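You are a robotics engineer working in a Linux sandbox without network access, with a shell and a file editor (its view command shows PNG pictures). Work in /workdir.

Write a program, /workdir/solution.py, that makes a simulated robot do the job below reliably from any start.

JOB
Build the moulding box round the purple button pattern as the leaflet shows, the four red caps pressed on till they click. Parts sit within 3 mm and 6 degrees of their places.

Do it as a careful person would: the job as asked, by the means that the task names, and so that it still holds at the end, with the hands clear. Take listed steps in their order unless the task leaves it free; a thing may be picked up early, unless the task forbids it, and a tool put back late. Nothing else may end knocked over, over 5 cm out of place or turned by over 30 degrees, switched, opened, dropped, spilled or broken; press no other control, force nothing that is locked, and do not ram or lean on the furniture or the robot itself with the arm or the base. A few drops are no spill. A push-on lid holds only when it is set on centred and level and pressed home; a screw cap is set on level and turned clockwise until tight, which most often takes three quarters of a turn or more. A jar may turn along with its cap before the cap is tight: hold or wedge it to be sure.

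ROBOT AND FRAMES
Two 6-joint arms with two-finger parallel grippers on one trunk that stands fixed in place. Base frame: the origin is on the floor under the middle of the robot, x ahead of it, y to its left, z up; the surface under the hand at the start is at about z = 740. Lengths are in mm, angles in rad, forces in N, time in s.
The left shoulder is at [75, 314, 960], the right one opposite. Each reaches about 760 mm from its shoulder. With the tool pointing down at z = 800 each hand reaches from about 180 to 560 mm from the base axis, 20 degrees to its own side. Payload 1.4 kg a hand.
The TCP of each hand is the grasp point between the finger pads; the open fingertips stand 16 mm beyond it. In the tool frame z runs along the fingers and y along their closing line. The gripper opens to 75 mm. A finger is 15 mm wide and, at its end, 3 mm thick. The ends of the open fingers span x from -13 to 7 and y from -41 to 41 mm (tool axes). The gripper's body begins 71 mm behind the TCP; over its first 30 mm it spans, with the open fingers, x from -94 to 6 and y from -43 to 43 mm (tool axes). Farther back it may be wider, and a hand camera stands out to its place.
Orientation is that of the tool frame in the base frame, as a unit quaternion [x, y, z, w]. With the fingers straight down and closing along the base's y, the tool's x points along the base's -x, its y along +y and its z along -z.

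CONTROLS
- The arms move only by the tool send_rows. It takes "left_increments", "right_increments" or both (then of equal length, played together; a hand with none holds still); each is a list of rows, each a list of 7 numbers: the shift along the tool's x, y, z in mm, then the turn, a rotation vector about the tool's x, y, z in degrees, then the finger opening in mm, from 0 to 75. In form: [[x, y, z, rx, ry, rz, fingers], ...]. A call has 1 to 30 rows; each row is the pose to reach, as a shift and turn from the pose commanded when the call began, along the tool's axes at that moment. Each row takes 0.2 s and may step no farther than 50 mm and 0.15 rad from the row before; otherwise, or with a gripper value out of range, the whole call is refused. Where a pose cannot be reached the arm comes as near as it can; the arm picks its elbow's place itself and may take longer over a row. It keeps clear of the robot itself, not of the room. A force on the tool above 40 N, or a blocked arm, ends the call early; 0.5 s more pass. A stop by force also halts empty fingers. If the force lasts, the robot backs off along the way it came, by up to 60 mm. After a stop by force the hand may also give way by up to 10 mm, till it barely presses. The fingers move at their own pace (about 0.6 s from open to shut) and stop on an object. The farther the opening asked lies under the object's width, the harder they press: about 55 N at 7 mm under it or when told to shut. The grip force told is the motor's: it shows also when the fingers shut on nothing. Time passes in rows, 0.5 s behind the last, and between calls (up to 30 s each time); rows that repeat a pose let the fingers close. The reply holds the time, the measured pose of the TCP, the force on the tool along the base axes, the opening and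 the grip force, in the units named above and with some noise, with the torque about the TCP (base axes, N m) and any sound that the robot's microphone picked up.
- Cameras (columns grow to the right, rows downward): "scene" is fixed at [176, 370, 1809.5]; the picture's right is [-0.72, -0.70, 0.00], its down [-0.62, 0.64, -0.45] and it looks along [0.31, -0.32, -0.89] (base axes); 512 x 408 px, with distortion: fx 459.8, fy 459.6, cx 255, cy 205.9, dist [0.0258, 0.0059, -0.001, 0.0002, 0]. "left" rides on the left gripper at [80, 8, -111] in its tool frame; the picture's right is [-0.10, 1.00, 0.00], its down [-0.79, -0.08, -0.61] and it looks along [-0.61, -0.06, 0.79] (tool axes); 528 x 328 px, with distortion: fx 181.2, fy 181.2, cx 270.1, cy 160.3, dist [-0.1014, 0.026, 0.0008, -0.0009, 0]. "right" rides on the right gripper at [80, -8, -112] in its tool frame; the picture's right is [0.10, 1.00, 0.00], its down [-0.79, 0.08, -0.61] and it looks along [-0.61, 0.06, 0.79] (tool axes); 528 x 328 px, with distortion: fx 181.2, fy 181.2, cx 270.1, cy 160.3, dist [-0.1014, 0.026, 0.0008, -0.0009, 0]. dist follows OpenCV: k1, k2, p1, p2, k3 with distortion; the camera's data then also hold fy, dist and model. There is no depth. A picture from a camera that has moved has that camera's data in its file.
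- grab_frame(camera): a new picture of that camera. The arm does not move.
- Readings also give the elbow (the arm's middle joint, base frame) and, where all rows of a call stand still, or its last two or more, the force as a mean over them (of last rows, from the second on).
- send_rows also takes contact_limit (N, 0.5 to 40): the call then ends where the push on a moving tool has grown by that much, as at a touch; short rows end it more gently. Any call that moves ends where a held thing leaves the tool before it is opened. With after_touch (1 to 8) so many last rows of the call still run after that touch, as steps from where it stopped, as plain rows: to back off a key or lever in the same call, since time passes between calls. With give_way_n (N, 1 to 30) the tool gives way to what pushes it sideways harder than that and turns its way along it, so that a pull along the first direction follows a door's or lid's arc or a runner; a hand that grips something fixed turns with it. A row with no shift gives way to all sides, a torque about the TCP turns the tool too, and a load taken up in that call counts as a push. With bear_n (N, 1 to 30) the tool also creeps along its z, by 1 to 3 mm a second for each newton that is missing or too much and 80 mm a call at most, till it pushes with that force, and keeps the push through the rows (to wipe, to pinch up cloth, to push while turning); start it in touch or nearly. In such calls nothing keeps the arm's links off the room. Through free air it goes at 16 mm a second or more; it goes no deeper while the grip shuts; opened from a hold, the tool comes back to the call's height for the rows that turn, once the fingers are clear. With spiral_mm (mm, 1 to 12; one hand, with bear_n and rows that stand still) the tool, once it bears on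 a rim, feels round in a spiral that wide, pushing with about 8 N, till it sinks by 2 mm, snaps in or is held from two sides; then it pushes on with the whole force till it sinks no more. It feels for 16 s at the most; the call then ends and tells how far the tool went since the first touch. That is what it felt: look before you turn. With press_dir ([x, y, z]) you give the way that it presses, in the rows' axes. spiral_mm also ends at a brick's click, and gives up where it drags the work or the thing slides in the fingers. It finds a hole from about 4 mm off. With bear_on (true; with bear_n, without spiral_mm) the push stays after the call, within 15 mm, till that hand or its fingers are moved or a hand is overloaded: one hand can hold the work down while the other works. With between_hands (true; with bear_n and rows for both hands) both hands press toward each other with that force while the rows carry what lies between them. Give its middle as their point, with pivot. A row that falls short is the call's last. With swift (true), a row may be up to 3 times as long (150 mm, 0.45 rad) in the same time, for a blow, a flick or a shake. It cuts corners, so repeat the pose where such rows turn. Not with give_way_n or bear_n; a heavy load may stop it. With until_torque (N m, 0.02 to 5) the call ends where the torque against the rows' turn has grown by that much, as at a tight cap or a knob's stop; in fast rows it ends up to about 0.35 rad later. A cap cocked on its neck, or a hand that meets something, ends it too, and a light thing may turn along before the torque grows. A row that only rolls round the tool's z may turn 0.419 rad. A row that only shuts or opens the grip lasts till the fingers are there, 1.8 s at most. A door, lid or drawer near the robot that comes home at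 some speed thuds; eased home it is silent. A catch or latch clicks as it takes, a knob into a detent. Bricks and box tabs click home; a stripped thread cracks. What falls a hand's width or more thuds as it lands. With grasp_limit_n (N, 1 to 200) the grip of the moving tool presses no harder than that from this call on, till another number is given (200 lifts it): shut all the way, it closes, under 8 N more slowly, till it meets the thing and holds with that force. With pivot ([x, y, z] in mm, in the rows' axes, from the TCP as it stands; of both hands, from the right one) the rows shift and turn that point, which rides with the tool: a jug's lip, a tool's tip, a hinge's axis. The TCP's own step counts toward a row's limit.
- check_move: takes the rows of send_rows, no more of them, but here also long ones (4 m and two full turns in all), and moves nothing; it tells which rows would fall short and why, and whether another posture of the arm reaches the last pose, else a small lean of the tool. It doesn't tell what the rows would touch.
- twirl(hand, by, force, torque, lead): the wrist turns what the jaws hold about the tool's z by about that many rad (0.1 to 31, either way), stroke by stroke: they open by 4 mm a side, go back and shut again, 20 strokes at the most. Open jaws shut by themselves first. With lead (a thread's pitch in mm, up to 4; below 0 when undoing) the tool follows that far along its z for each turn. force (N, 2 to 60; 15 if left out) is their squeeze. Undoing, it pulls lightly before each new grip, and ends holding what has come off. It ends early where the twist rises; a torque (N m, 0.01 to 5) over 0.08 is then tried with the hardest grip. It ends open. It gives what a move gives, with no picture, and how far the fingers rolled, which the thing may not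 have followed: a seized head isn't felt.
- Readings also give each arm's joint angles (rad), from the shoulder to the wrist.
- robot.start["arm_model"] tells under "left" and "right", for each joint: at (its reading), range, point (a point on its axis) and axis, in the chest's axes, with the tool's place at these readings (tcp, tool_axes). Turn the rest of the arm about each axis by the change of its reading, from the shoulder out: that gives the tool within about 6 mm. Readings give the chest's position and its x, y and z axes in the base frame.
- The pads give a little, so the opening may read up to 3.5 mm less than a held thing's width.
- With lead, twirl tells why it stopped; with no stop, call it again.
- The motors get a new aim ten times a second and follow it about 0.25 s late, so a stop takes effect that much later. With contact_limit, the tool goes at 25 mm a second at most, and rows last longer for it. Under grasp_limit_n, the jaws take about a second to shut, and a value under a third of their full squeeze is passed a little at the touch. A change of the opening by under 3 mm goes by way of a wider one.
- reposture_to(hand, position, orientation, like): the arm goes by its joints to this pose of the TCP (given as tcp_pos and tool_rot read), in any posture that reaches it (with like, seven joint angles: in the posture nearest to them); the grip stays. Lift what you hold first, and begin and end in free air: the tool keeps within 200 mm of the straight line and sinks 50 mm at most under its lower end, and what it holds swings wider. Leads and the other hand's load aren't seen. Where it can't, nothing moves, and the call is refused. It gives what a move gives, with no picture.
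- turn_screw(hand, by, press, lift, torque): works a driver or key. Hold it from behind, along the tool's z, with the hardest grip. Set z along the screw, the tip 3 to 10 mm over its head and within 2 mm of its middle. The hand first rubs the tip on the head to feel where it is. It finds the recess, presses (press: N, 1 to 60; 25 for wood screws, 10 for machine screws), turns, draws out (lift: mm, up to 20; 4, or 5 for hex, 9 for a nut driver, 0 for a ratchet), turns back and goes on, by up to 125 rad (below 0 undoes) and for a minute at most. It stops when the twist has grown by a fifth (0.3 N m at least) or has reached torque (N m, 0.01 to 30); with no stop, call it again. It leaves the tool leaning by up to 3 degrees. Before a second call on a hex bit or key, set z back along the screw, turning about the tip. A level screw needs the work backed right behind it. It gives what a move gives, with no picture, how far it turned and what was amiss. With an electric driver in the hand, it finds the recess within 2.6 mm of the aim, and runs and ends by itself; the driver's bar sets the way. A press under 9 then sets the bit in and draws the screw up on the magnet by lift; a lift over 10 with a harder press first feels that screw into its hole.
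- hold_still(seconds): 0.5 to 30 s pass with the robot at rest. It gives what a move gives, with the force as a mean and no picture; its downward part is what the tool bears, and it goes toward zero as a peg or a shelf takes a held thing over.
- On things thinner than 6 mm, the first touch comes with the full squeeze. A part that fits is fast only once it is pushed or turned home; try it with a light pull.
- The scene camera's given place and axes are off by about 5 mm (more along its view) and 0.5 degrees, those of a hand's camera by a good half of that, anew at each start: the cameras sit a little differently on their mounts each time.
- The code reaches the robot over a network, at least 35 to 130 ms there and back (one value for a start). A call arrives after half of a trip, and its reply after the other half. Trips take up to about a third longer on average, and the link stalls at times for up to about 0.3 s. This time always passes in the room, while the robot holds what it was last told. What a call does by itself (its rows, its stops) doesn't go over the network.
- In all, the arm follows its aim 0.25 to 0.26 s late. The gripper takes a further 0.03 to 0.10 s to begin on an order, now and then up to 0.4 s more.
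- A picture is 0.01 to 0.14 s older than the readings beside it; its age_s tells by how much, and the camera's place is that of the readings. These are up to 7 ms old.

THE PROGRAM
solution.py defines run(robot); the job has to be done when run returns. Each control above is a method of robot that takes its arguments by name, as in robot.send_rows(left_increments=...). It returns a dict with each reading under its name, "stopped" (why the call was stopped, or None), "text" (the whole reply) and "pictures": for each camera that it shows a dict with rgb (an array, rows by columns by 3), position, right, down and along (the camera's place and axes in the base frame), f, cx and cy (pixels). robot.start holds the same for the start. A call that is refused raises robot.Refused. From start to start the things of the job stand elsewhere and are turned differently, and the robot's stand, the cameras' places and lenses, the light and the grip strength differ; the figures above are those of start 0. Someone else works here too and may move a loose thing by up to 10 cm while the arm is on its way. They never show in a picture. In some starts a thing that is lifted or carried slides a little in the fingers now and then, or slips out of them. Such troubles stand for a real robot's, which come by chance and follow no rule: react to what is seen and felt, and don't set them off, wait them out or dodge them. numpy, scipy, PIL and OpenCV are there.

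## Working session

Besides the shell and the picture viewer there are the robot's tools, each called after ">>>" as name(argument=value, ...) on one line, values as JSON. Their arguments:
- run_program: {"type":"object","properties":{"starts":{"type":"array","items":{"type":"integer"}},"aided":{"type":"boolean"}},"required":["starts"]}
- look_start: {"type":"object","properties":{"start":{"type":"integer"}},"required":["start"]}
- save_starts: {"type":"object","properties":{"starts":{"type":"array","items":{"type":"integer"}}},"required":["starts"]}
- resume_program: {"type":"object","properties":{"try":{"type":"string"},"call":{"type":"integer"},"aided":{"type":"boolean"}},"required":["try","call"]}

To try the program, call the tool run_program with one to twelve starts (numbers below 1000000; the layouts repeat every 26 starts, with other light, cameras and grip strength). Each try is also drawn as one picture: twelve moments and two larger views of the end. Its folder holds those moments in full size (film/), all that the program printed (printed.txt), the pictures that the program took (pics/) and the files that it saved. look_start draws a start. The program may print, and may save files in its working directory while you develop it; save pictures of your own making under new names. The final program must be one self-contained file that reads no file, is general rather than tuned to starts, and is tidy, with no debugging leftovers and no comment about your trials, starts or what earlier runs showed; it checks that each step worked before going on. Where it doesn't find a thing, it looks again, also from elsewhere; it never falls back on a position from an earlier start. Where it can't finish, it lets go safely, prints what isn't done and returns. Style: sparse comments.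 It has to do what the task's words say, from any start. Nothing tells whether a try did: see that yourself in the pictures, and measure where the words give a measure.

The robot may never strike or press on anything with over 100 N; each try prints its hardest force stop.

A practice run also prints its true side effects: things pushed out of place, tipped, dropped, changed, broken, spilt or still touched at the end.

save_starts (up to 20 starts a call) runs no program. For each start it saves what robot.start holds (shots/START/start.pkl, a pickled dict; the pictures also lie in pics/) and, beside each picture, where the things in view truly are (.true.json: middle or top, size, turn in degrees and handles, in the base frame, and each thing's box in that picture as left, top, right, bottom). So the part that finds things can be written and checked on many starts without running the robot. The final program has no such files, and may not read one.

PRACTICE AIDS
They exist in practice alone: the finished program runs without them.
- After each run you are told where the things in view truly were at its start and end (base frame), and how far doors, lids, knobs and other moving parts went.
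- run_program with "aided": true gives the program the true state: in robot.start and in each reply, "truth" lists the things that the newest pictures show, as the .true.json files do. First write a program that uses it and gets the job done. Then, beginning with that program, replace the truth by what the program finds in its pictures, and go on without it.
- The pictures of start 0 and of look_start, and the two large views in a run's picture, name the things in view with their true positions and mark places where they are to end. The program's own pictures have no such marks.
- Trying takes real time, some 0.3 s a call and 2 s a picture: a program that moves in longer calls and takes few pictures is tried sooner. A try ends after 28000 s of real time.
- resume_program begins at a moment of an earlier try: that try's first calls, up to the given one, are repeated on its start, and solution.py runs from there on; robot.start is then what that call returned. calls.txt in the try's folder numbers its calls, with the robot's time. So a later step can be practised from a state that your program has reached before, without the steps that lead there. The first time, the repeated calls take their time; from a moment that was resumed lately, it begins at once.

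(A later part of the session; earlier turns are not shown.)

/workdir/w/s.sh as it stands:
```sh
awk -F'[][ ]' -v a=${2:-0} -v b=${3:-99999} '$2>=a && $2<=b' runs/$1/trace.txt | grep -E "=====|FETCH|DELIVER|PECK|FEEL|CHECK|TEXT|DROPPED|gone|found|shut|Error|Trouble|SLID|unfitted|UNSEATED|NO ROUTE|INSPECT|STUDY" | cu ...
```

>>> run_program(starts=[0,3,5,6,11,16,18,21])

```text
start 0: the program ran to its end; ended at 171 s after 80 calls; force stops 0; side effects: none; picture: runs/022_start0/film.png
truly, at the start (base frame, mm): purple button pattern middle [369.0, 282.0, 758.0], turned 179.0 degrees; green locating cone middle [517.0, 275.0, 759.0], turned -149.0 degrees; notched mould wall middle [545.0, 275.0, 773.0], turned -90.0 degrees; short mould wall middle [425.0, 275.0, 773.0], turned -90.0 degrees; green locating cone middle [322.0, 135.0, 759.0], turned -106.0 degrees; notched mould wall middle [605.0, 275.0, 773.0], turned -90.0 degrees; short mould wall middle [485.0, 275.0, 773.0], turned -90.0 degrees; grey sprue bridge middle [370.0, -242.0, 759.0], turned -23.0 degrees; yellow sprue pin middle [521.0, -179.0, 784.0], turned -17.0 degrees; red post cap middle [569.0, -320.0, 756.0], turned -137.0 degrees; red post cap middle [323.0, 30.0, 756.0], turned -59.0 degrees; red post cap middle [605.0, -122.0, 756.0], turned -31.0 degrees; red post cap middle [351.0, -27.0, 756.0], turned -139.0 degrees; slotted mould base middle [515.0, 30.0, 786.0], turned -90.0 degrees; mould work board middle [580.0, 30.0, 757.0], turned -90.0 degrees
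truly, at the end (base frame, mm): purple button pattern middle [369.0, 282.0, 758.0], turned 179.0 degrees; green locating cone middle [517.0, 275.0, 759.0], turned -149.0 degrees; notched mould wall middle [545.0, 275.0, 773.0], turned -90.0 degrees; short mould wall middle [425.0, 275.0, 773.0], turned -90.0 degrees; green locating cone middle [322.0, 135.0, 759.0], turned -106.0 degrees; notched mould wall middle [605.0, 275.0, 773.0], turned -90.0 degrees; short mould wall middle [515.0, 98.0, 793.0], turned 0.0 degrees; grey sprue bridge middle [370.0, -242.0, 759.0], turned -23.0 degrees; yellow sprue pin middle [521.0, -179.0, 784.0], turned -17.0 degrees; red post cap middle [569.0, -320.0, 756.0], turned -137.0 degrees; red post cap middle [323.0, 30.0, 756.0], turned -59.0 degrees; red post cap middle [605.0, -122.0, 756.0], turned -31.0 degrees; red post cap middle [351.0, -27.0, 756.0], turned -139.0 degrees
FILLED short wall
Not done: pattern, cone, cone, notched wall, notched wall, short wall, cap, cap, cap, cap, bridge, pin
cpu 47 calls 80

start 3: the program ran to its end; ended at 214 s after 102 calls; force stops 0; side effects: none; picture: runs/022_start3/film.png
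truly, at the start (base frame, mm): purple button pattern middle [328.0, -49.0, 758.0], turned -3.0 degrees; green locating cone middle [381.0, 55.0, 759.0], turned 152.0 degrees; notched mould wall middle [545.0, 175.0, 773.0], turned -90.0 degrees; short mould wall middle [425.0, 175.0, 773.0], turned -90.0 degrees; green locating cone middle [606.0, -194.0, 759.0], turned 150.0 degrees; notched mould wall middle [605.0, 175.0, 773.0], turned -90.0 degrees; short mould wall middle [485.0, 175.0, 773.0], turned -90.0 degrees; grey sprue bridge middle [383.0, -427.0, 759.0], turned -114.0 degrees; yellow sprue pin middle [556.0, -327.0, 784.0], turned 97.0 degrees; red post cap middle [472.0, -216.0, 756.0], turned 95.0 degrees; red post cap middle [387.0, -206.0, 756.0], turned -86.0 degrees; red post cap middle [486.0, -285.0, 756.0], turned 104.0 degrees; red post cap middle [621.0, -320.0, 756.0], turned 98.0 degrees; slotted mould base middle [515.0, -70.0, 786.0], turned -90.0 degrees; mould work board middle [580.0, -70.0, 757.0], turned -90.0 degrees
truly, at the end (base frame, mm): purple button pattern middle [328.0, -49.0, 758.0], turned -3.0 degrees; green locating cone middle [381.0, 55.0, 759.0], turned 152.0 degrees; notched mould wall middle [463.0, -70.0, 793.0], turned -90.0 degrees; short mould wall middle [425.0, 175.0, 773.0], turned -90.0 degrees; green locating cone middle [606.0, -194.0, 759.0], turned 150.0 degrees; notched mould wall middle [605.0, 175.0, 773.0], turned -90.0 degrees; short mould wall middle [485.0, 175.0, 773.0], turned -90.0 degrees; grey sprue bridge middle [383.0, -427.0, 759.0], turned -114.0 degrees; yellow sprue pin middle [556.0, -327.0, 784.0], turned 97.0 degrees; red post cap middle [472.0, -216.0, 756.0], turned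 95.0 degrees; red post cap middle [387.0, -206.0, 756.0], turned -86.0 degrees; red post cap middle [486.0, -285.0, 756.0], turned 104.0 degrees; red post cap middle [621.0, -320.0, 756.0], turned 98.0 degrees
FILLED notched wall
Not done: pattern, cone, cone, notched wall, short wall, short wall, cap, cap, cap, cap, bridge, pin
cpu 70 calls 102

start 5: the program ran to its end; ended at 160 s after 82 calls; force stops 0; side effects: none; picture: runs/022_start5/film.png
truly, at the start (base frame, mm): purple button pattern middle [412.0, 2.0, 758.0], turned -170.0 degrees; green locating cone middle [454.0, 306.0, 759.0], turned 57.0 degrees; notched mould wall middle [595.0, 225.0, 773.0], turned -90.0 degrees; short mould wall middle [475.0, 225.0, 773.0], turned -90.0 degrees; green locating cone middle [456.0, 102.0, 759.0], turned -162.0 degrees; notched mould wall middle [655.0, 225.0, 773.0], turned -90.0 degrees; short mould wall middle [535.0, 225.0, 773.0], turned -90.0 degrees; grey sprue bridge middle [629.0, -287.0, 759.0], turned 143.0 degrees; yellow sprue pin middle [662.0, -184.0, 784.0], turned 65.0 degrees; red post cap middle [557.0, -160.0, 756.0], turned -167.0 degrees; red post cap middle [498.0, -193.0, 756.0], turned 171.0 degrees; red post cap middle [403.0, -95.0, 756.0], turned 48.0 degrees; red post cap middle [388.0, -153.0, 756.0], turned -118.0 degrees
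truly, at the end (base frame, mm): purple button pattern middle [412.0, 2.0, 758.0], turned -170.0 degrees; green locating cone middle [454.0, 306.0, 759.0], turned 57.0 degrees; notched mould wall middle [617.0, -20.0, 793.0], turned -90.0 degrees; short mould wall middle [475.0, 225.0, 773.0], turned -90.0 degrees; green locating cone middle [456.0, 102.0, 759.0], turned -162.0 degrees; notched mould wall middle [655.0, 225.0, 773.0], turned -90.0 degrees; short mould wall middle [535.0, 225.0, 773.0], turned -90.0 degrees; grey sprue bridge middle [629.0, -287.0, 759.0], turned 143.0 degrees; yellow sprue pin middle [662.0, -184.0, 784.0], turned 65.0 degrees; red post cap middle [557.0, -160.0, 756.0], turned -167.0 degrees; red post cap middle [498.0, -193.0, 756.0], turned 171.0 degrees; red post cap middle [403.0, -95.0, 756.0], turned 48.0 degrees; red post cap middle [388.0, -153.0, 756.0], turned -118.0 degrees
FILLED notched wall
Not done: pattern, cone, cone, notched wall, short wall, short wall, cap, cap, cap, cap, bridge, pin
cpu 45 calls 82

start 6: the program ran to its end; ended at 156 s after 82 calls; force stops 0; side effects: none; picture: runs/022_start6/film.png
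truly, at the start (base frame, mm): purple button pattern middle [463.0, 287.0, 758.0], turned -3.0 degrees; green locating cone middle [439.0, 108.0, 759.0], turned 90.0 degrees; notched mould wall middle [645.0, 325.0, 773.0], turned -90.0 degrees; short mould wall middle [525.0, 325.0, 773.0], turned -90.0 degrees; green locating cone middle [542.0, -201.0, 759.0], turned 94.0 degrees; notched mould wall middle [705.0, 325.0, 773.0], turned -90.0 degrees; short mould wall middle [585.0, 325.0, 773.0], turned -90.0 degrees; grey sprue bridge middle [546.0, -288.0, 755.0], turned 152.0 degrees; yellow sprue pin middle [624.0, -224.0, 784.0], turned 173.0 degrees; red post cap middle [406.0, 54.0, 753.0], turned 88.0 degrees; red post cap middle [435.0, -275.0, 756.0], turned -115.0 degrees; red post cap middle [656.0, -297.0, 753.0], turned -151.0 degrees; red post cap middle [483.0, 107.0, 756.0], turned -143.0 degrees; slotted mould base middle [615.0, 80.0, 786.0], turned -90.0 degrees
truly, at the end (base frame, mm): purple button pattern middle [463.0, 287.0, 758.0], turned -3.0 degrees; green locating cone middle [439.0, 108.0, 759.0], turned 90.0 degrees; notched mould wall middle [667.0, 80.0, 793.0], turned -90.0 degrees; short mould wall middle [525.0, 325.0, 773.0], turned -90.0 degrees; green locating cone middle [542.0, -201.0, 759.0], turned 94.0 degrees; notched mould wall middle [705.0, 325.0, 773.0], turned -90.0 degrees; short mould wall middle [585.0, 325.0, 773.0], turned -90.0 degrees; grey sprue bridge middle [546.0, -288.0, 755.0], turned 152.0 degrees; yellow sprue pin middle [624.0, -224.0, 784.0], turned 173.0 degrees; red post cap middle [406.0, 54.0, 752.0], turned 88.0 degrees; red post cap middle [435.0, -275.0, 756.0], turned -115.0 degrees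; red post cap middle [656.0, -297.0, 753.0], turned -151.0 degrees; red post cap middle [483.0, 107.0, 756.0], turned -143.0 degrees
FILLED notched wall
Not done: pattern, cone, cone, notched wall, short wall, short wall, cap, cap, cap, cap, bridge, pin
cpu 41 calls 82

start 11: the program ran to its end; ended at 661 s after 235 calls; force stops 0; side effects: none; picture: runs/022_start11/film.png
truly, at the start (base frame, mm): purple button pattern middle [315.0, -20.0, 758.0], turned -90.0 degrees; green locating cone middle [253.0, -147.0, 750.0], turned -173.0 degrees; notched mould wall middle [495.0, 225.0, 773.0], turned -90.0 degrees; short mould wall middle [375.0, 225.0, 773.0], turned -90.0 degrees; green locating cone middle [456.0, -215.0, 759.0], turned -134.0 degrees; notched mould wall middle [555.0, 225.0, 773.0], turned -90.0 degrees; short mould wall middle [435.0, 225.0, 773.0], turned -90.0 degrees; grey sprue bridge middle [498.0, -339.0, 757.0], turned 6.0 degrees; yellow sprue pin middle [344.0, -384.0, 784.0], turned -14.0 degrees; red post cap middle [563.0, -188.0, 756.0], turned -64.0 degrees; red post cap middle [390.0, -369.0, 756.0], turned -171.0 degrees; red post cap middle [298.0, -158.0, 756.0], turned -75.0 degrees; red post cap middle [569.0, -329.0, 756.0], turned 80.0 degrees; slotted mould base middle [465.0, -20.0, 786.0], turned -90.0 degrees; mould work board middle [530.0, -20.0, 757.0], turned -90.0 degrees; mould leaflet middle [694.0, -20.0, 882.0], turned -90.0 degrees
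truly, at the end (base frame, mm): purple button pattern middle [315.0, -20.0, 758.0], turned -90.0 degrees; green locating cone middle [253.0, -147.0, 750.0], turned -173.0 degrees; notched mould wall middle [509.0, 195.0, 764.0], turned -108.0 degrees; short mould wall middle [375.0, 225.0, 773.0], turned -90.0 degrees; green locating cone middle [456.0, -215.0, 759.0], turned -134.0 degrees; notched mould wall middle [555.0, 239.0, 773.0], turned -90.0 degrees; short mould wall middle [435.0, 225.0, 773.0], turned -90.0 degrees; grey sprue bridge middle [498.0, -339.0, 757.0], turned 6.0 degrees; yellow sprue pin middle [344.0, -384.0, 784.0], turned -14.0 degrees; red post cap middle [563.0, -188.0, 756.0], turned -64.0 degrees; red post cap middle [390.0, -369.0, 756.0], turned -171.0 degrees; red post cap middle [298.0, -158.0, 756.0], turned -75.0 degrees; red post cap middle [569.0, -329.0, 756.0], turned 80.0 degrees
Stopped: the notched wall would not go into its place
Not done: pattern, cone, cone, notched wall, notched wall, short wall, short wall, cap, cap, cap, cap, bridge, pin
cpu 276 calls 235

start 16: the program ran to its end; ended at 425 s after 238 calls; force stops 0; side effects: none; picture: runs/022_start16/film.png
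truly, at the start (base frame, mm): purple button pattern middle [385.0, 44.0, 758.0], turned -80.0 degrees; green locating cone middle [402.0, 338.0, 759.0], turned -7.0 degrees; notched mould wall middle [595.0, 325.0, 773.0], turned -90.0 degrees; short mould wall middle [475.0, 325.0, 773.0], turned -90.0 degrees; green locating cone middle [368.0, 285.0, 759.0], turned -82.0 degrees; notched mould wall middle [655.0, 325.0, 773.0], turned -90.0 degrees; short mould wall middle [535.0, 325.0, 773.0], turned -90.0 degrees; grey sprue bridge middle [647.0, -180.0, 759.0], turned 75.0 degrees; yellow sprue pin middle [436.0, -279.0, 784.0], turned -159.0 degrees; red post cap middle [439.0, -211.0, 756.0], turned 9.0 degrees; red post cap middle [609.0, -324.0, 747.0], turned 107.0 degrees; red post cap middle [545.0, -131.0, 756.0], turned -11.0 degrees; red post cap middle [444.0, 134.0, 756.0], turned 22.0 degrees; slotted mould base middle [565.0, 80.0, 786.0], turned -90.0 degrees; mould work board middle [630.0, 80.0, 757.0], turned -90.0 degrees
truly, at the end (base frame, mm): purple button pattern middle [385.0, 44.0, 758.0], turned -80.0 degrees; green locating cone middle [374.0, 331.0, 759.0], turned 1.0 degrees; notched mould wall middle [595.0, 325.0, 773.0], turned -90.0 degrees; short mould wall middle [565.0, 148.0, 793.0], turned -180.0 degrees; green locating cone middle [368.0, 285.0, 759.0], turned -82.0 degrees; notched mould wall middle [655.0, 325.0, 773.0], turned -90.0 degrees; short mould wall middle [535.0, 325.0, 773.0], turned -90.0 degrees; grey sprue bridge middle [647.0, -180.0, 759.0], turned 75.0 degrees; yellow sprue pin middle [436.0, -279.0, 784.0], turned -159.0 degrees; red post cap middle [439.0, -211.0, 756.0], turned 9.0 degrees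; red post cap middle [609.0, -324.0, 747.0], turned 107.0 degrees; red post cap middle [545.0, -131.0, 756.0], turned -11.0 degrees; red post cap middle [444.0, 134.0, 756.0], turned 22.0 degrees
FILLED short wall
Not done: pattern, cone, cone, notched wall, notched wall, short wall, cap, cap, cap, cap, bridge, pin
cpu 105 calls 238

start 18: the program ran to its end; ended at 264 s after 142 calls; force stops 0; side effects: none; picture: runs/022_start18/film.png
truly, at the start (base frame, mm): purple button pattern middle [452.0, 155.0, 758.0], turned 17.0 degrees; green locating cone middle [512.0, 245.0, 759.0], turned -9.0 degrees; notched mould wall middle [645.0, 175.0, 773.0], turned -90.0 degrees; short mould wall middle [525.0, 175.0, 773.0], turned -90.0 degrees; green locating cone middle [504.0, -63.0, 759.0], turned -115.0 degrees; notched mould wall middle [705.0, 175.0, 773.0], turned -90.0 degrees; short mould wall middle [585.0, 175.0, 773.0], turned -90.0 degrees; grey sprue bridge middle [703.0, -461.0, 755.0], turned 21.0 degrees; yellow sprue pin middle [492.0, -310.0, 784.0], turned 57.0 degrees; red post cap middle [551.0, -378.0, 756.0], turned 5.0 degrees; red post cap middle [537.0, -212.0, 756.0], turned -167.0 degrees; red post cap middle [702.0, -318.0, 756.0], turned -40.0 degrees; red post cap middle [409.0, -245.0, 753.0], turned 8.0 degrees
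truly, at the end (base frame, mm): purple button pattern middle [452.0, 155.0, 758.0], turned 17.0 degrees; green locating cone middle [512.0, 245.0, 759.0], turned -9.0 degrees; notched mould wall middle [647.0, 174.0, 773.0], turned -90.0 degrees; short mould wall middle [525.0, 175.0, 773.0], turned -90.0 degrees; green locating cone middle [504.0, -63.0, 759.0], turned -115.0 degrees; notched mould wall middle [563.0, -70.0, 793.0], turned -90.0 degrees; short mould wall middle [585.0, 175.0, 773.0], turned -90.0 degrees; grey sprue bridge middle [703.0, -461.0, 755.0], turned 21.0 degrees; yellow sprue pin middle [492.0, -310.0, 784.0], turned 57.0 degrees; red post cap middle [551.0, -378.0, 756.0], turned 5.0 degrees; red post cap middle [537.0, -212.0, 756.0], turned -167.0 degrees; red post cap middle [702.0, -318.0, 756.0], turned -40.0 degrees; red post cap middle [409.0, -245.0, 753.0], turned 8.0 degrees
FILLED notched wall
Not done: pattern, cone, cone, notched wall, short wall, short wall, cap, cap, cap, cap, bridge, pin
cpu 63 calls 142

start 21: the program ran to its end; ended at 170 s after 82 calls; force stops 0; side effects: none; picture: runs/022_start21/film.png
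truly, at the start (base frame, mm): purple button pattern middle [412.0, -203.0, 758.0], turned -78.0 degrees; green locating cone middle [383.0, 247.0, 759.0], turned -118.0 degrees; notched mould wall middle [595.0, 325.0, 773.0], turned -90.0 degrees; short mould wall middle [475.0, 325.0, 773.0], turned -90.0 degrees; green locating cone middle [565.0, 223.0, 759.0], turned -101.0 degrees; notched mould wall middle [655.0, 325.0, 773.0], turned -90.0 degrees; short mould wall middle [535.0, 325.0, 773.0], turned -90.0 degrees; grey sprue bridge middle [526.0, -284.0, 755.0], turned -173.0 degrees; yellow sprue pin middle [449.0, -280.0, 784.0], turned -69.0 degrees; red post cap middle [648.0, -192.0, 756.0], turned 147.0 degrees; red post cap middle [590.0, -299.0, 752.0], turned 21.0 degrees; red post cap middle [356.0, 173.0, 752.0], turned 71.0 degrees; red post cap middle [537.0, -132.0, 756.0], turned -76.0 degrees
truly, at the end (base frame, mm): purple button pattern middle [412.0, -203.0, 758.0], turned -78.0 degrees; green locating cone middle [383.0, 247.0, 759.0], turned -118.0 degrees; notched mould wall middle [595.0, 325.0, 773.0], turned -90.0 degrees; short mould wall middle [565.0, 12.0, 793.0], turned 180.0 degrees; green locating cone middle [565.0, 223.0, 759.0], turned -101.0 degrees; notched mould wall middle [655.0, 325.0, 773.0], turned -90.0 degrees; short mould wall middle [535.0, 325.0, 773.0], turned -90.0 degrees; grey sprue bridge middle [526.0, -284.0, 755.0], turned -173.0 degrees; yellow sprue pin middle [449.0, -280.0, 784.0], turned -69.0 degrees; red post cap middle [648.0, -192.0, 756.0], turned 147.0 degrees; red post cap middle [590.0, -299.0, 752.0], turned 21.0 degrees; red post cap middle [356.0, 173.0, 752.0], turned 71.0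 degrees; red post cap middle [537.0, -132.0, 756.0], turned -76.0 degrees
FILLED short wall
Not done: pattern, cone, cone, notched wall, notched wall, short wall, cap, cap, cap, cap, bridge, pin
cpu 44 calls 82
```

```bash
cd /workdir; sed -i 's/INSPECT|STUDY/INSPECT|STUDY|HANDOVER|offered|TOSS/' w/s.sh; for s in 0 3 5 6 21 18; do echo "--- $s"; sh w/s.sh 022_start$s | awk '/TOSS/{f=1} f' | grep -v "FEEL\|PECK" | cut -c1-150; done
```

```text
--- 0
[39 96s] TOSS short wall [-17.34  -1.49  70.  ]
[40 97s] TEXT heard: thud
[40 97s] DROPPED short wall [-52.23 246.46 134.81]
[43 105s] found short wall [-51.89 247.15  23.71] 0.00
[43 105s] STUDY short wall [-52.24 246.38  23.65]
[47 115s] FETCH short wall left 0.37 [-52.19 246.3   23.68] lean 17.98 opening 24.00 rise 33.29
[56 130s] shut 0.37 4.90 6.00
[59 132s] DELIVER True [ 0. 68. 20.] tilt 0.00 lean 18.94 depth 48.00
[79 163s] CHECK short wall 1.00 0.88 69 [ 0.75 -0.18  2.31] [-0.06 -0.75 -0.18 -2.25 -0.41  0.36] [2.   1.91 1.9 ]
--- 3
[40 102s] TOSS notched wall [-14.    -0.11  70.  ]
[41 103s] TEXT heard: thud
[41 103s] DROPPED notched wall [ 15.   244.86 138.68]
[44 112s] found notched wall [ 26.59 247.43  14.08] 90.00
[44 112s] STUDY notched wall [ 13.64 245.32  24.53]
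[48 137s] FETCH notched wall left 1.41 [ 13.46 245.24  23.08] lean 30.01 opening 24.00 rise 33.91
[57 152s] shut 1.27 4.80 6.00
[60 155s] DELIVER True [-52.   0.  20.] tilt 0.00 lean 29.93 depth 48.00
[98 200s] CHECK notched wall 0.95 0.94 192 [1.39 0.37 3.71] [-1.39  0.01  0.37  0.18  3.71 -0.05] [2.   1.89 1.93]
[100 205s] CHECK notched wall 0.81 0.98 317 [0.32 0.58 0.62] [-0.26 -0.2   0.58 -0.32  0.28 -0.45] [1.92 1.8  1.79]
--- 5
[40 91s] TOSS notched wall [-17.02 -14.28  70.  ]
[41 93s] TEXT heard: thud
[41 93s] DROPPED notched wall [ 13.21 272.89 150.59]
[44 98s] found notched wall [ 25.93 233.91  14.08] 90.00
[44 98s] STUDY notched wall [ 13.73 233.58  23.05]
[48 107s] FETCH notched wall left 5.70 [ 13.67 233.71  23.04] lean 47.71 opening 64.50 rise 20
[58 125s] shut 0.66 45.60 46.50
[61 127s] DELIVER True [52.  0. 36.] tilt 0.00 lean 46.39 depth 32.00
[80 152s] CHECK notched wall 0.99 0.95 183 [ 0.82 -0.2   0.74] [ 0.43 -0.7  -0.2   0.36  0.49  0.43] [2.06 1.94 1.95]
--- 6
[40 90s] TOSS notched wall [  6.61 -59.31  70.  ]
[41 91s] TEXT heard: thud
[41 91s] DROPPED notched wall [ 36.14 222.88 152.94]
[44 96s] found notched wall [ 52.44 161.51  23.01] 0.00
[44 96s] STUDY notched wall [ 49.73 158.54  23.64]
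[48 106s] FETCH notched wall left 5.66 [ 37.36 164.15  30.91] lean 49.25 opening 64.50 rise 26.98
[58 123s] shut 0.55 45.70 46.50
[61 125s] DELIVER True [52.  0. 36.] tilt 0.00 lean 48.44 depth 32.00
[81 148s] CHECK notched wall 0.98 0.96 198 [ 0.81 -0.23  0.71] [ 0.81 -0.03 -0.23  0.25  0.61  0.26] [2.06 1.94 1.96]
--- 21
[39 92s] TOSS short wall [ -3.37 -78.57  70.  ]
[40 93s] DROPPED short wall [-94.17 166.49 135.69]
[43 101s] found short wall [-90.96 156.67  23.71] 0.00
[43 101s] STUDY short wall [-91.52 153.64  23.68]
[47 110s] FETCH short wall left 2.52 [-93.98 155.2   27.74] lean 30.72 opening 24.00 rise 38.09
[56 130s] shut 1.28 5.10 6.00
[59 132s] DELIVER True [  0. -68.  28.] tilt 0.00 lean 35.87 depth 40.00
[80 162s] CHECK short wall 0.91 0.81 56 [ 0.9  -0.11  3.14] [-0.05 -0.9  -0.11 -3.13  0.18 -0.11] [1.84 1.74 1.58]
--- 18
[85 155s] TOSS notched wall [-17.96 -25.95  70.  ]
[86 156s] TEXT heard: thud
[86 156s] DROPPED notched wall [ 70.7  256.89 155.47]
[97 186s] found notched wall [ 68.57 217.15  23.01] 0.00
[97 186s] STUDY notched wall [ 68.57 217.15  23.01]
[102 200s] FETCH notched wall left 7.79 [ 68.47 218.07  22.82] lean 42.02 opening 64.50 rise 20
[115 219s] shut 1.12 45.60 46.50
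[118 223s] DELIVER True [-52.    0.   36.1] tilt 2.00 lean 40.65 depth 34.06
[140 255s] CHECK notched wall 0.99 0.96 212 [ 0.84 -0.08  0.38] [ 0.29 -0.79 -0.08  0.08  0.14  0.34] [2.07 1.95 1.95]
```

```bash
cd /workdir; for s in 11 16; do echo "--- $s"; sh w/s.sh 022_start$s | awk '/TOSS/{f=1} f' | grep -v "FEEL\|PECK" | cut -c1-150; done
```

```text
--- 11
[40 101s] TOSS notched wall [ 8.72 -5.21 70.  ]
[41 102s] DROPPED notched wall [ 37.55 230.13 138.66]
[44 110s] found notched wall [ 62.66 242.6   14.68] 90.00
[44 110s] STUDY notched wall [ 62.43 242.15  14.71]
[48 126s] FETCH notched wall left 21.22 [ 62.17 241.68  14.85] lean 0.51 opening 75 rise 20
[64 167s] shut 1.00 56.50 47.50
[67 171s] STUDY notched wall [ 61.7  242.02  14.73]
[71 189s] FETCH notched wall left 20.95 [ 62.41 234.89  14.86] lean 5.77 opening 75 rise 20.60
[80 218s] shut 1.08 56.00 47.50
[83 221s] STUDY notched wall [ 61.8  235.11  15.3 ]
[87 241s] FETCH notched wall left 21.15 [ 62.83 230.27  14.83] lean 5.94 opening 75 rise 20.29
[106 282s] shut 1.04 55.50 47.50
[109 286s] STUDY notched wall [ 62.55 231.57  14.37]
[113 307s] FETCH notched wall left 21.41 [ 62.95 226.72  14.83] lean 12.47 opening 75 rise 20.23
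[125 339s] shut 0.78 55.90 47.50
[128 342s] STUDY notched wall [ 62.59 227.07  14.99]
[133 365s] FETCH notched wall left 21.22 [ 62.53 224.93  14.84] lean 12.50 opening 75 rise 20.49
[144 402s] shut 0.57 56.00 47.50
[147 405s] STUDY notched wall [ 62.46 225.69  14.86]
[151 426s] FETCH notched wall left 20.92 [ 62.84 220.6   14.84] lean 24.42 opening 75 rise 20.47
[169 467s] shut 0.76 6.50 47.50
[172 470s] STUDY notched wall [ 63.27 221.48  14.7 ]
[176 492s] FETCH notched wall left 21.22 [ 59.62 220.96  14.9 ] lean 23.83 opening 75 rise 20.46
[196 529s] shut 1.14 51.20 47.50
[199 533s] STUDY notched wall [ 58.3  220.55  14.71]
[204 556s] FETCH notched wall left 25.90 [ 57.74 219.7   14.87] lean 35.53 opening 75 rise 20
[214 590s] shut 0.83 50.70 47.50
[217 594s] STUDY notched wall [ 57.45 220.12  15.13]
[222 620s] FETCH notched wall left 23.65 [ 56.22 218.98  14.97] lean 24.74 opening 75 rise 20.95
[231 651s] shut 0.80 0.30 47.50
--- 16
[38 91s] TOSS short wall [-19.38  -7.33  70.  ]
[39 92s] TEXT heard: thud
[39 92s] DROPPED short wall [-105.1   236.86  139.41]
[42 100s] found short wall [-140.05  238.92    2.88] 90.00
[42 100s] NO ROUTE [-139.34  238.74    1.99]
[42 100s] STUDY short wall [-139.34  238.74    1.99]
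[46 119s] FETCH short wall left 25.71 [-140.37  238.6     2.9 ] lean 6.06 opening 54.50 rise 20
[49 156s] gone cone [-163.11  258.05   10.  ]
[49 156s] found cone [-189.62  250.75   10.01] 0.00
[56 165s] shut 0.55 46.40 47.50
[59 168s] HANDOVER left 6.00
[65 182s]   offered 0.88 51 [ 1.19  1.5   1.1   0.87  0.2  -0.36]
[68 186s]   offered 0.92 59 [ 0.3   0.86 -0.11  1.33 -0.66  0.22]
[71 189s]   offered 0.96 69 [ 0.19  0.35 -0.3  -0.1  -0.12 -0.01]
[74 192s] shut 0.24 4.80 6.00
[80 205s] DELIVER True [ 0.  68.  44.1] tilt 2.00 lean 65.60 depth 24.03
[106 238s] TEXT stopped in row 5 (right hand): the arm was blocked; the commanded pose is now the measured one
[176 324s] DELIVER False [-125. -205.    0.] tilt 0.00 lean 65.58 depth 0
[185 340s] FETCH short wall left 1.41 [-122.43 -201.25   23.68] lean 30.02 opening 24.00 rise 26.83
[197 369s] shut 1.10 5.30 6.00
[200 372s] DELIVER True [ 0. 68. 20.] tilt 0.00 lean 30.26 depth 48.00
[237 418s] CHECK short wall 1.00 1.00 60 [ 0.15 -0.35  0.92] [-0.01 -0.15 -0.35 -0.72 -0.53  0.23] [2.12 2.   1.98]
```

```bash
cd /workdir; wc -l src/*; cat src/3_kit.py
```

```text
   203 src/1_geom.py
   169 src/2_shapes.py
   150 src/3_kit.py
   367 src/4_vision.py
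   302 src/5_bench.py
   331 src/6_arm.py
   165 src/7_cell.py
   278 src/8_plan.py
   397 src/9_job.py
    54 src/x_log.py
  2416 total


# ---------------------------------------------------------------- the kit
# All places are in the base's frame: its middle at board level, x toward the leaflet, y toward the wall racks.

BENCH_LEVEL, TABLE, PLATE, POCKET, POST, STUD, WALL, NOTCH = 748.5, -8.5, 20.0, 15.3, 68.0, 6.8, 47.5, 40.7
POSTS = [(52, 68), (52, -68), (-52, 68), (-52, -68)]
PEGS = [(0, 54), (0, -54)]
RACKS, RACK_Y, RAIL = {"short wall": (-90, -30), "notched wall": (30, 90)}, 245, 11.8
RAILS = [(-90, 34.8), (-30, 34.8), (30, 49.9), (90, 49.9)]
RELIEF = [[(-29, -11), (-29, 11), (-9, 0)]] + [[(x, -11), (x, 11), (x + 7, 11), (x + 7, -11)] for x in (8, 20)]
PINCH, TIP_CORNERS = np.array([0, 0, 9.0]), np.array([(5.7, 0, 15.3), (-6, 0, 15.3)])
QUARTERS = list(itertools.product((-1, 1), (-1, 1)))


def board_shape():
    solids = [box((-199.6, 329.1), (-369.3, 369.3), (TABLE, 0), "board"),
              box((-230, 700), (-800, 800), (-40, TABLE), "table", marked=False),
              box((27.1, 62.9), (-217.9, -182.1), (0, 25.9), "wood"),
              Solid([(x + d, y, z) for x, z in ((132.2, 6.2), (283.1, 268.4)) for y in (-209.7, 209.7) for d in (0, 2)],
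                    "paper")]
    for s, t in QUARTERS:
        solids.append(box((s * 85.9, s * 95.4), (t * 75.8, t * 110.4), (0, 7.85), "wood"))
        solids.append(box((s * 60.8, s * 95.4), (t * 100.8, t * 110.4), (0, 7.85), "wood"))
    for (x, half), s in itertools.product(RAILS, (-1, 1)):
        solids.append(box((x + s * 3.7, x + s * 11.3), (RACK_Y - half, RACK_Y + half), (0, RAIL), "wood"))
    return Shape(solids)


def base_shape():
    def peg(x, y, z):
        return lathe([(3, z), (3, z + STUD - 1.5), (1.8, z + STUD)], "steel", (x, y, 0), 8, marked=False)

    long, wide, half, slot = 99.87, 84.85, 11.87, 3.5
    solids = [box((-wide, wide), (-long, long), (0, POCKET), "plate")] + [peg(x, y, PLATE) for x, y in PEGS]
    for s in (-1, 1):
        solids.append(box((s * 27.8, s * wide), (-long, long), (0, PLATE), "plate"))
        solids.append(box((-wide, wide), (s * 40.8, s * long), (0, PLATE), "plate"))
    for x, y in POSTS:
        solids.append(peg(x, y, POST))
        for along_x, along_y in (((-4.9, half),) * 2, ((slot, half), (-half, half)), ((-half, half), (slot, half)),
                                 ((-half, -slot),) * 2):
            solids.append(box(x + np.sign(x) * np.array(along_x), y + np.sign(y) * np.array(along_y),
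                              (PLATE, POST), "post"))
    return Shape(solids)


def finger_solids(width):
    slices = [(15.3, 3.0, -6, -0.2), (-8.8, 7.0, -28.3, 0.7), (-50, 24, -60, 2.2), (-62, 27, -94, 2.2)]
    return [Solid([(x, s * (width / 2 + y), z) for z, outer, back, inner in slices[i:i + 2]
                   for x in (5.7, back) for y in (inner, outer)], "finger", marked=i < 2)
            for i in range(3) for s in (-1, 1)]


PALM = box((-94, 8), (-50, 50), (-170, -62), "finger", marked=False)
HAND_CAMERA = [box((66, 102), (-24, 24), (-134, -96), "finger", 8, False),
               box((8, 80), (-12, 12), (-165, -112), "finger", 4, False)]


@functools.lru_cache(None)
def hand_shape(half_millimetres):
    return Shape(finger_solids(half_millimetres / 2) + [PALM])


@functools.lru_cache(None)
def hand_points(width):
    """Points on the hand, with the room that each should keep."""
    spacings = [4, 4, 9, 9, 18, 18, 25, 12, 20]
    points = np.vstack([s.skin(d) for s, d in zip(finger_solids(width) + [PALM] + HAND_CAMERA, spacings)])
    return points, np.interp(-points[:, 2], [0, 60], [1.0, 5.0])


Grasps = collections.namedtuple("Grasps", "poses widths costs slants")


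class Kind:
    """A sort of part. Its frame stands in the middle of its foot, with x along its length.

    grips: (centre, closing axis, width, degrees that the jaws may be aslant, cost). A centre off the middle plane is
    for a wall that lies on that face, and tells where the fingertips' lowest corner goes.
    entry: the height from which it is let into its seat. lets: (height, roll, pitch, cost) at which it may be let go.
    """

    def __init__(self, name, solids, middle, spins, rests, grips, entry, lets):
        self.name, self.shape, self.middle = name, Shape(solids), np.array([0, 0, middle])
        self.grips, self.entry = grips, entry
        self.colour = STUFF[solids[0].stuff]
        self.radius = np.linalg.norm(self.shape.corners - self.middle, axis=1).max()
        self.round = spins > 2
        self.points = np.vstack([s.skin(min(6, self.radius / 4)) for s in solids if s.marked]
                                + [self.shape.corners] * (name in RACKS))
        self.spins = np.array([frame(R=turn(Z, a)) for a in np.arange(spins) * 360 / spins])
        self.rests = [np.eye(3)] + [turn(axis, degrees) for axis, degrees in rests]
        self.lets = np.unique(np.vstack([np.array([(0, 0, 0, 0)] + lets) * [1, s, s, 1] for s in (-1, 1)]), axis=0)

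    def grasps(self):
        """The tool poses, in the part's frame, that the grips allow."""
        rows = []
        for (centre, axis, width, slant, cost), lean, sign in itertools.product(self.grips, range(-180, 180, 6), (1, -1)):
            y, z, face = sign * axis, Y if axis[2] else -Z, np.sign(centre[1]) * Y
            R = turn(y, lean) @ np.array([np.cross(y, z), y, z]).T
            if face.any() and face @ R[:, 2] < 0.55:
                continue
            pose = frame(centre, R) @ frame(-TIP_CORNERS[np.argmax(TIP_CORNERS @ (face @ R))] if face.any() else -PINCH)
            points, room = hand_points(round(width + 6))
            if (self.shape.clearance(apply(pose, points), 8) > room).all():
                rows.append((pose, width, cost, slant))
        return Grasps(*map(np.array, zip(*rows)))


def kit():
    over, sides = (X, 180), [(X, 90), (X, -90)]
    relief = [Solid([(x, y, z) for x, y in ring for z in (16, 18)], "purple", False) for ring in RELIEF]
    thick, faces, ears = (-2.87, 2.87), (-1.3, 1.3), (-39.25, 39.25)
    wall_lets, pitches = [(8, 0, 0, 0.6), (16, 0, 0, 1), (16, 2, 0, 1.6), (24, 2, 0, 3)], [(0, 0, 5, 1), (0, 0, 10, 3)]
    kinds = [
        Kind("pattern", [box((-39.95, 39.95), (-26.95, 26.95), (0, 16), "purple", 0.7)] + relief, 8, 1, [over] + sides,
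             [((x, 0, z), Y, 54, 10, abs(x) / 30 + (z > 14) * 0.3) for x in (-24, -12, 0, 12, 24) for z in (14, 16)],
             PLATE - POCKET, [(0, 4, 0, 0.7), (0, 8, 0, 2), (0, 12, 0, 4)]),
        Kind("cone", [lathe([(7.87, 0), (7.87, 12.6), (5.25, 19.25), (4.4, 19.9)], "green")], 10, 36, [sides[0], over],
             [((x, 0, z), Y, 16, 12, cost)
              for x, z, cost in ((0, 8, 0.5), (0, 11, 0), (0, 13, 0.3), (0, 15, 1), (0, 17, 2), (3.5, 9, 2))],
             STUD, pitches + [(2.5, 0, 0, 1), (2.5, 0, 5, 2)]),
        Kind("notched wall", [box((-62.5, 62.5), thick, (0, NOTCH), "blue", 0.6)]
             + [box((s * 15.9, s * 62.5), thick, (0, WALL), "blue", 0.6) for s in (-1, 1)], 23, 2, sides + [over],
             [((x, 0, z), Y, 6, 18, abs(x) / 40 + (z > 30) * 0.2) for x in (-24, -12, 0, 12, 24) for z in (29, 36)]
             + [((x, 0, z), X, 46.5, 3, 1.2 + (z - 50) / 2) for x in ears for z in (48.7, 50, 50.7)]
             + [((x, y, z), X, 46.5, 2, z - 40) for x in ears for y in faces for z in (45, 46.7, 48.3)]
             + [((x, y, WALL / 2), Z, WALL, 2, 2) for x in (-30, 30) for y in faces],
             POST - PLATE, wall_lets),
        Kind("short wall", [box((-46.4, 46.4), thick, (0, WALL), "blue", 0.7)], 23.7, 2, [sides[0], (Y, 90)],
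             [((x, 0, z), Y, 6, 18, abs(x) / 40 + (z - 36) / 20) for x in range(-30, 31, 10) for z in (36, 43)]
             + [((x, y, WALL / 2), Z, WALL, 2, 2) for x in (-30, -10, 10, 30) for y in faces],
             POST - PLATE, wall_lets),
        Kind("cap", [lathe([(13.8, 0), (13.8, 12.9), (12.8, 13.9)], "red")], 7, 36, [over, sides[0]],
             [((0, 0, z), Y, 28, 12, cost) for z, cost in ((3, 1), (7, 0.6), (11, 0), (12.5, 0.4))], STUD, pitches),
        Kind("bridge", [box((-66.2, 66.2), (-15, 15), (4, 20.4), "grey")]
             + [box((s * 57.1, s * 66.2), (-15, 15), (0, 20.4), "grey") for s in (-1, 1)]
             + [lathe([(6.8, 3.9), (6.8, 20.5)], "hole", facets=16)], 12, 2, sides + [over],
             [((x, 0, z), Y, 30, 24, abs(x) / 30 + (z - 14) / 10) for x in (-30, -15, 0, 15, 30) for z in (14, 18)],
             WALL - NOTCH, [(0, 5, 0, 1), (0, 10, 0, 3)]),
        Kind("pin", [lathe([(3.95, 0), (5.75, 3), (5.75, 51)], "yellow", facets=16),
                     lathe([(5.75, 50.5), (12.7, 58.2), (12.7, 70.8), (12, 71.5)], "yellow")], 52, 36, [sides[0], over],
             [((0, 0, z), Y, 26, 12, cost) for z, cost in ((66, 0), (68, 0.3))], 45, [(10, 0, 0, 0.5), (20, 0, 0, 1)]),
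    ]
    return {kind.name: kind for kind in kinds}


BOARD, BASE, KINDS = board_shape(), base_shape(), kit()
```

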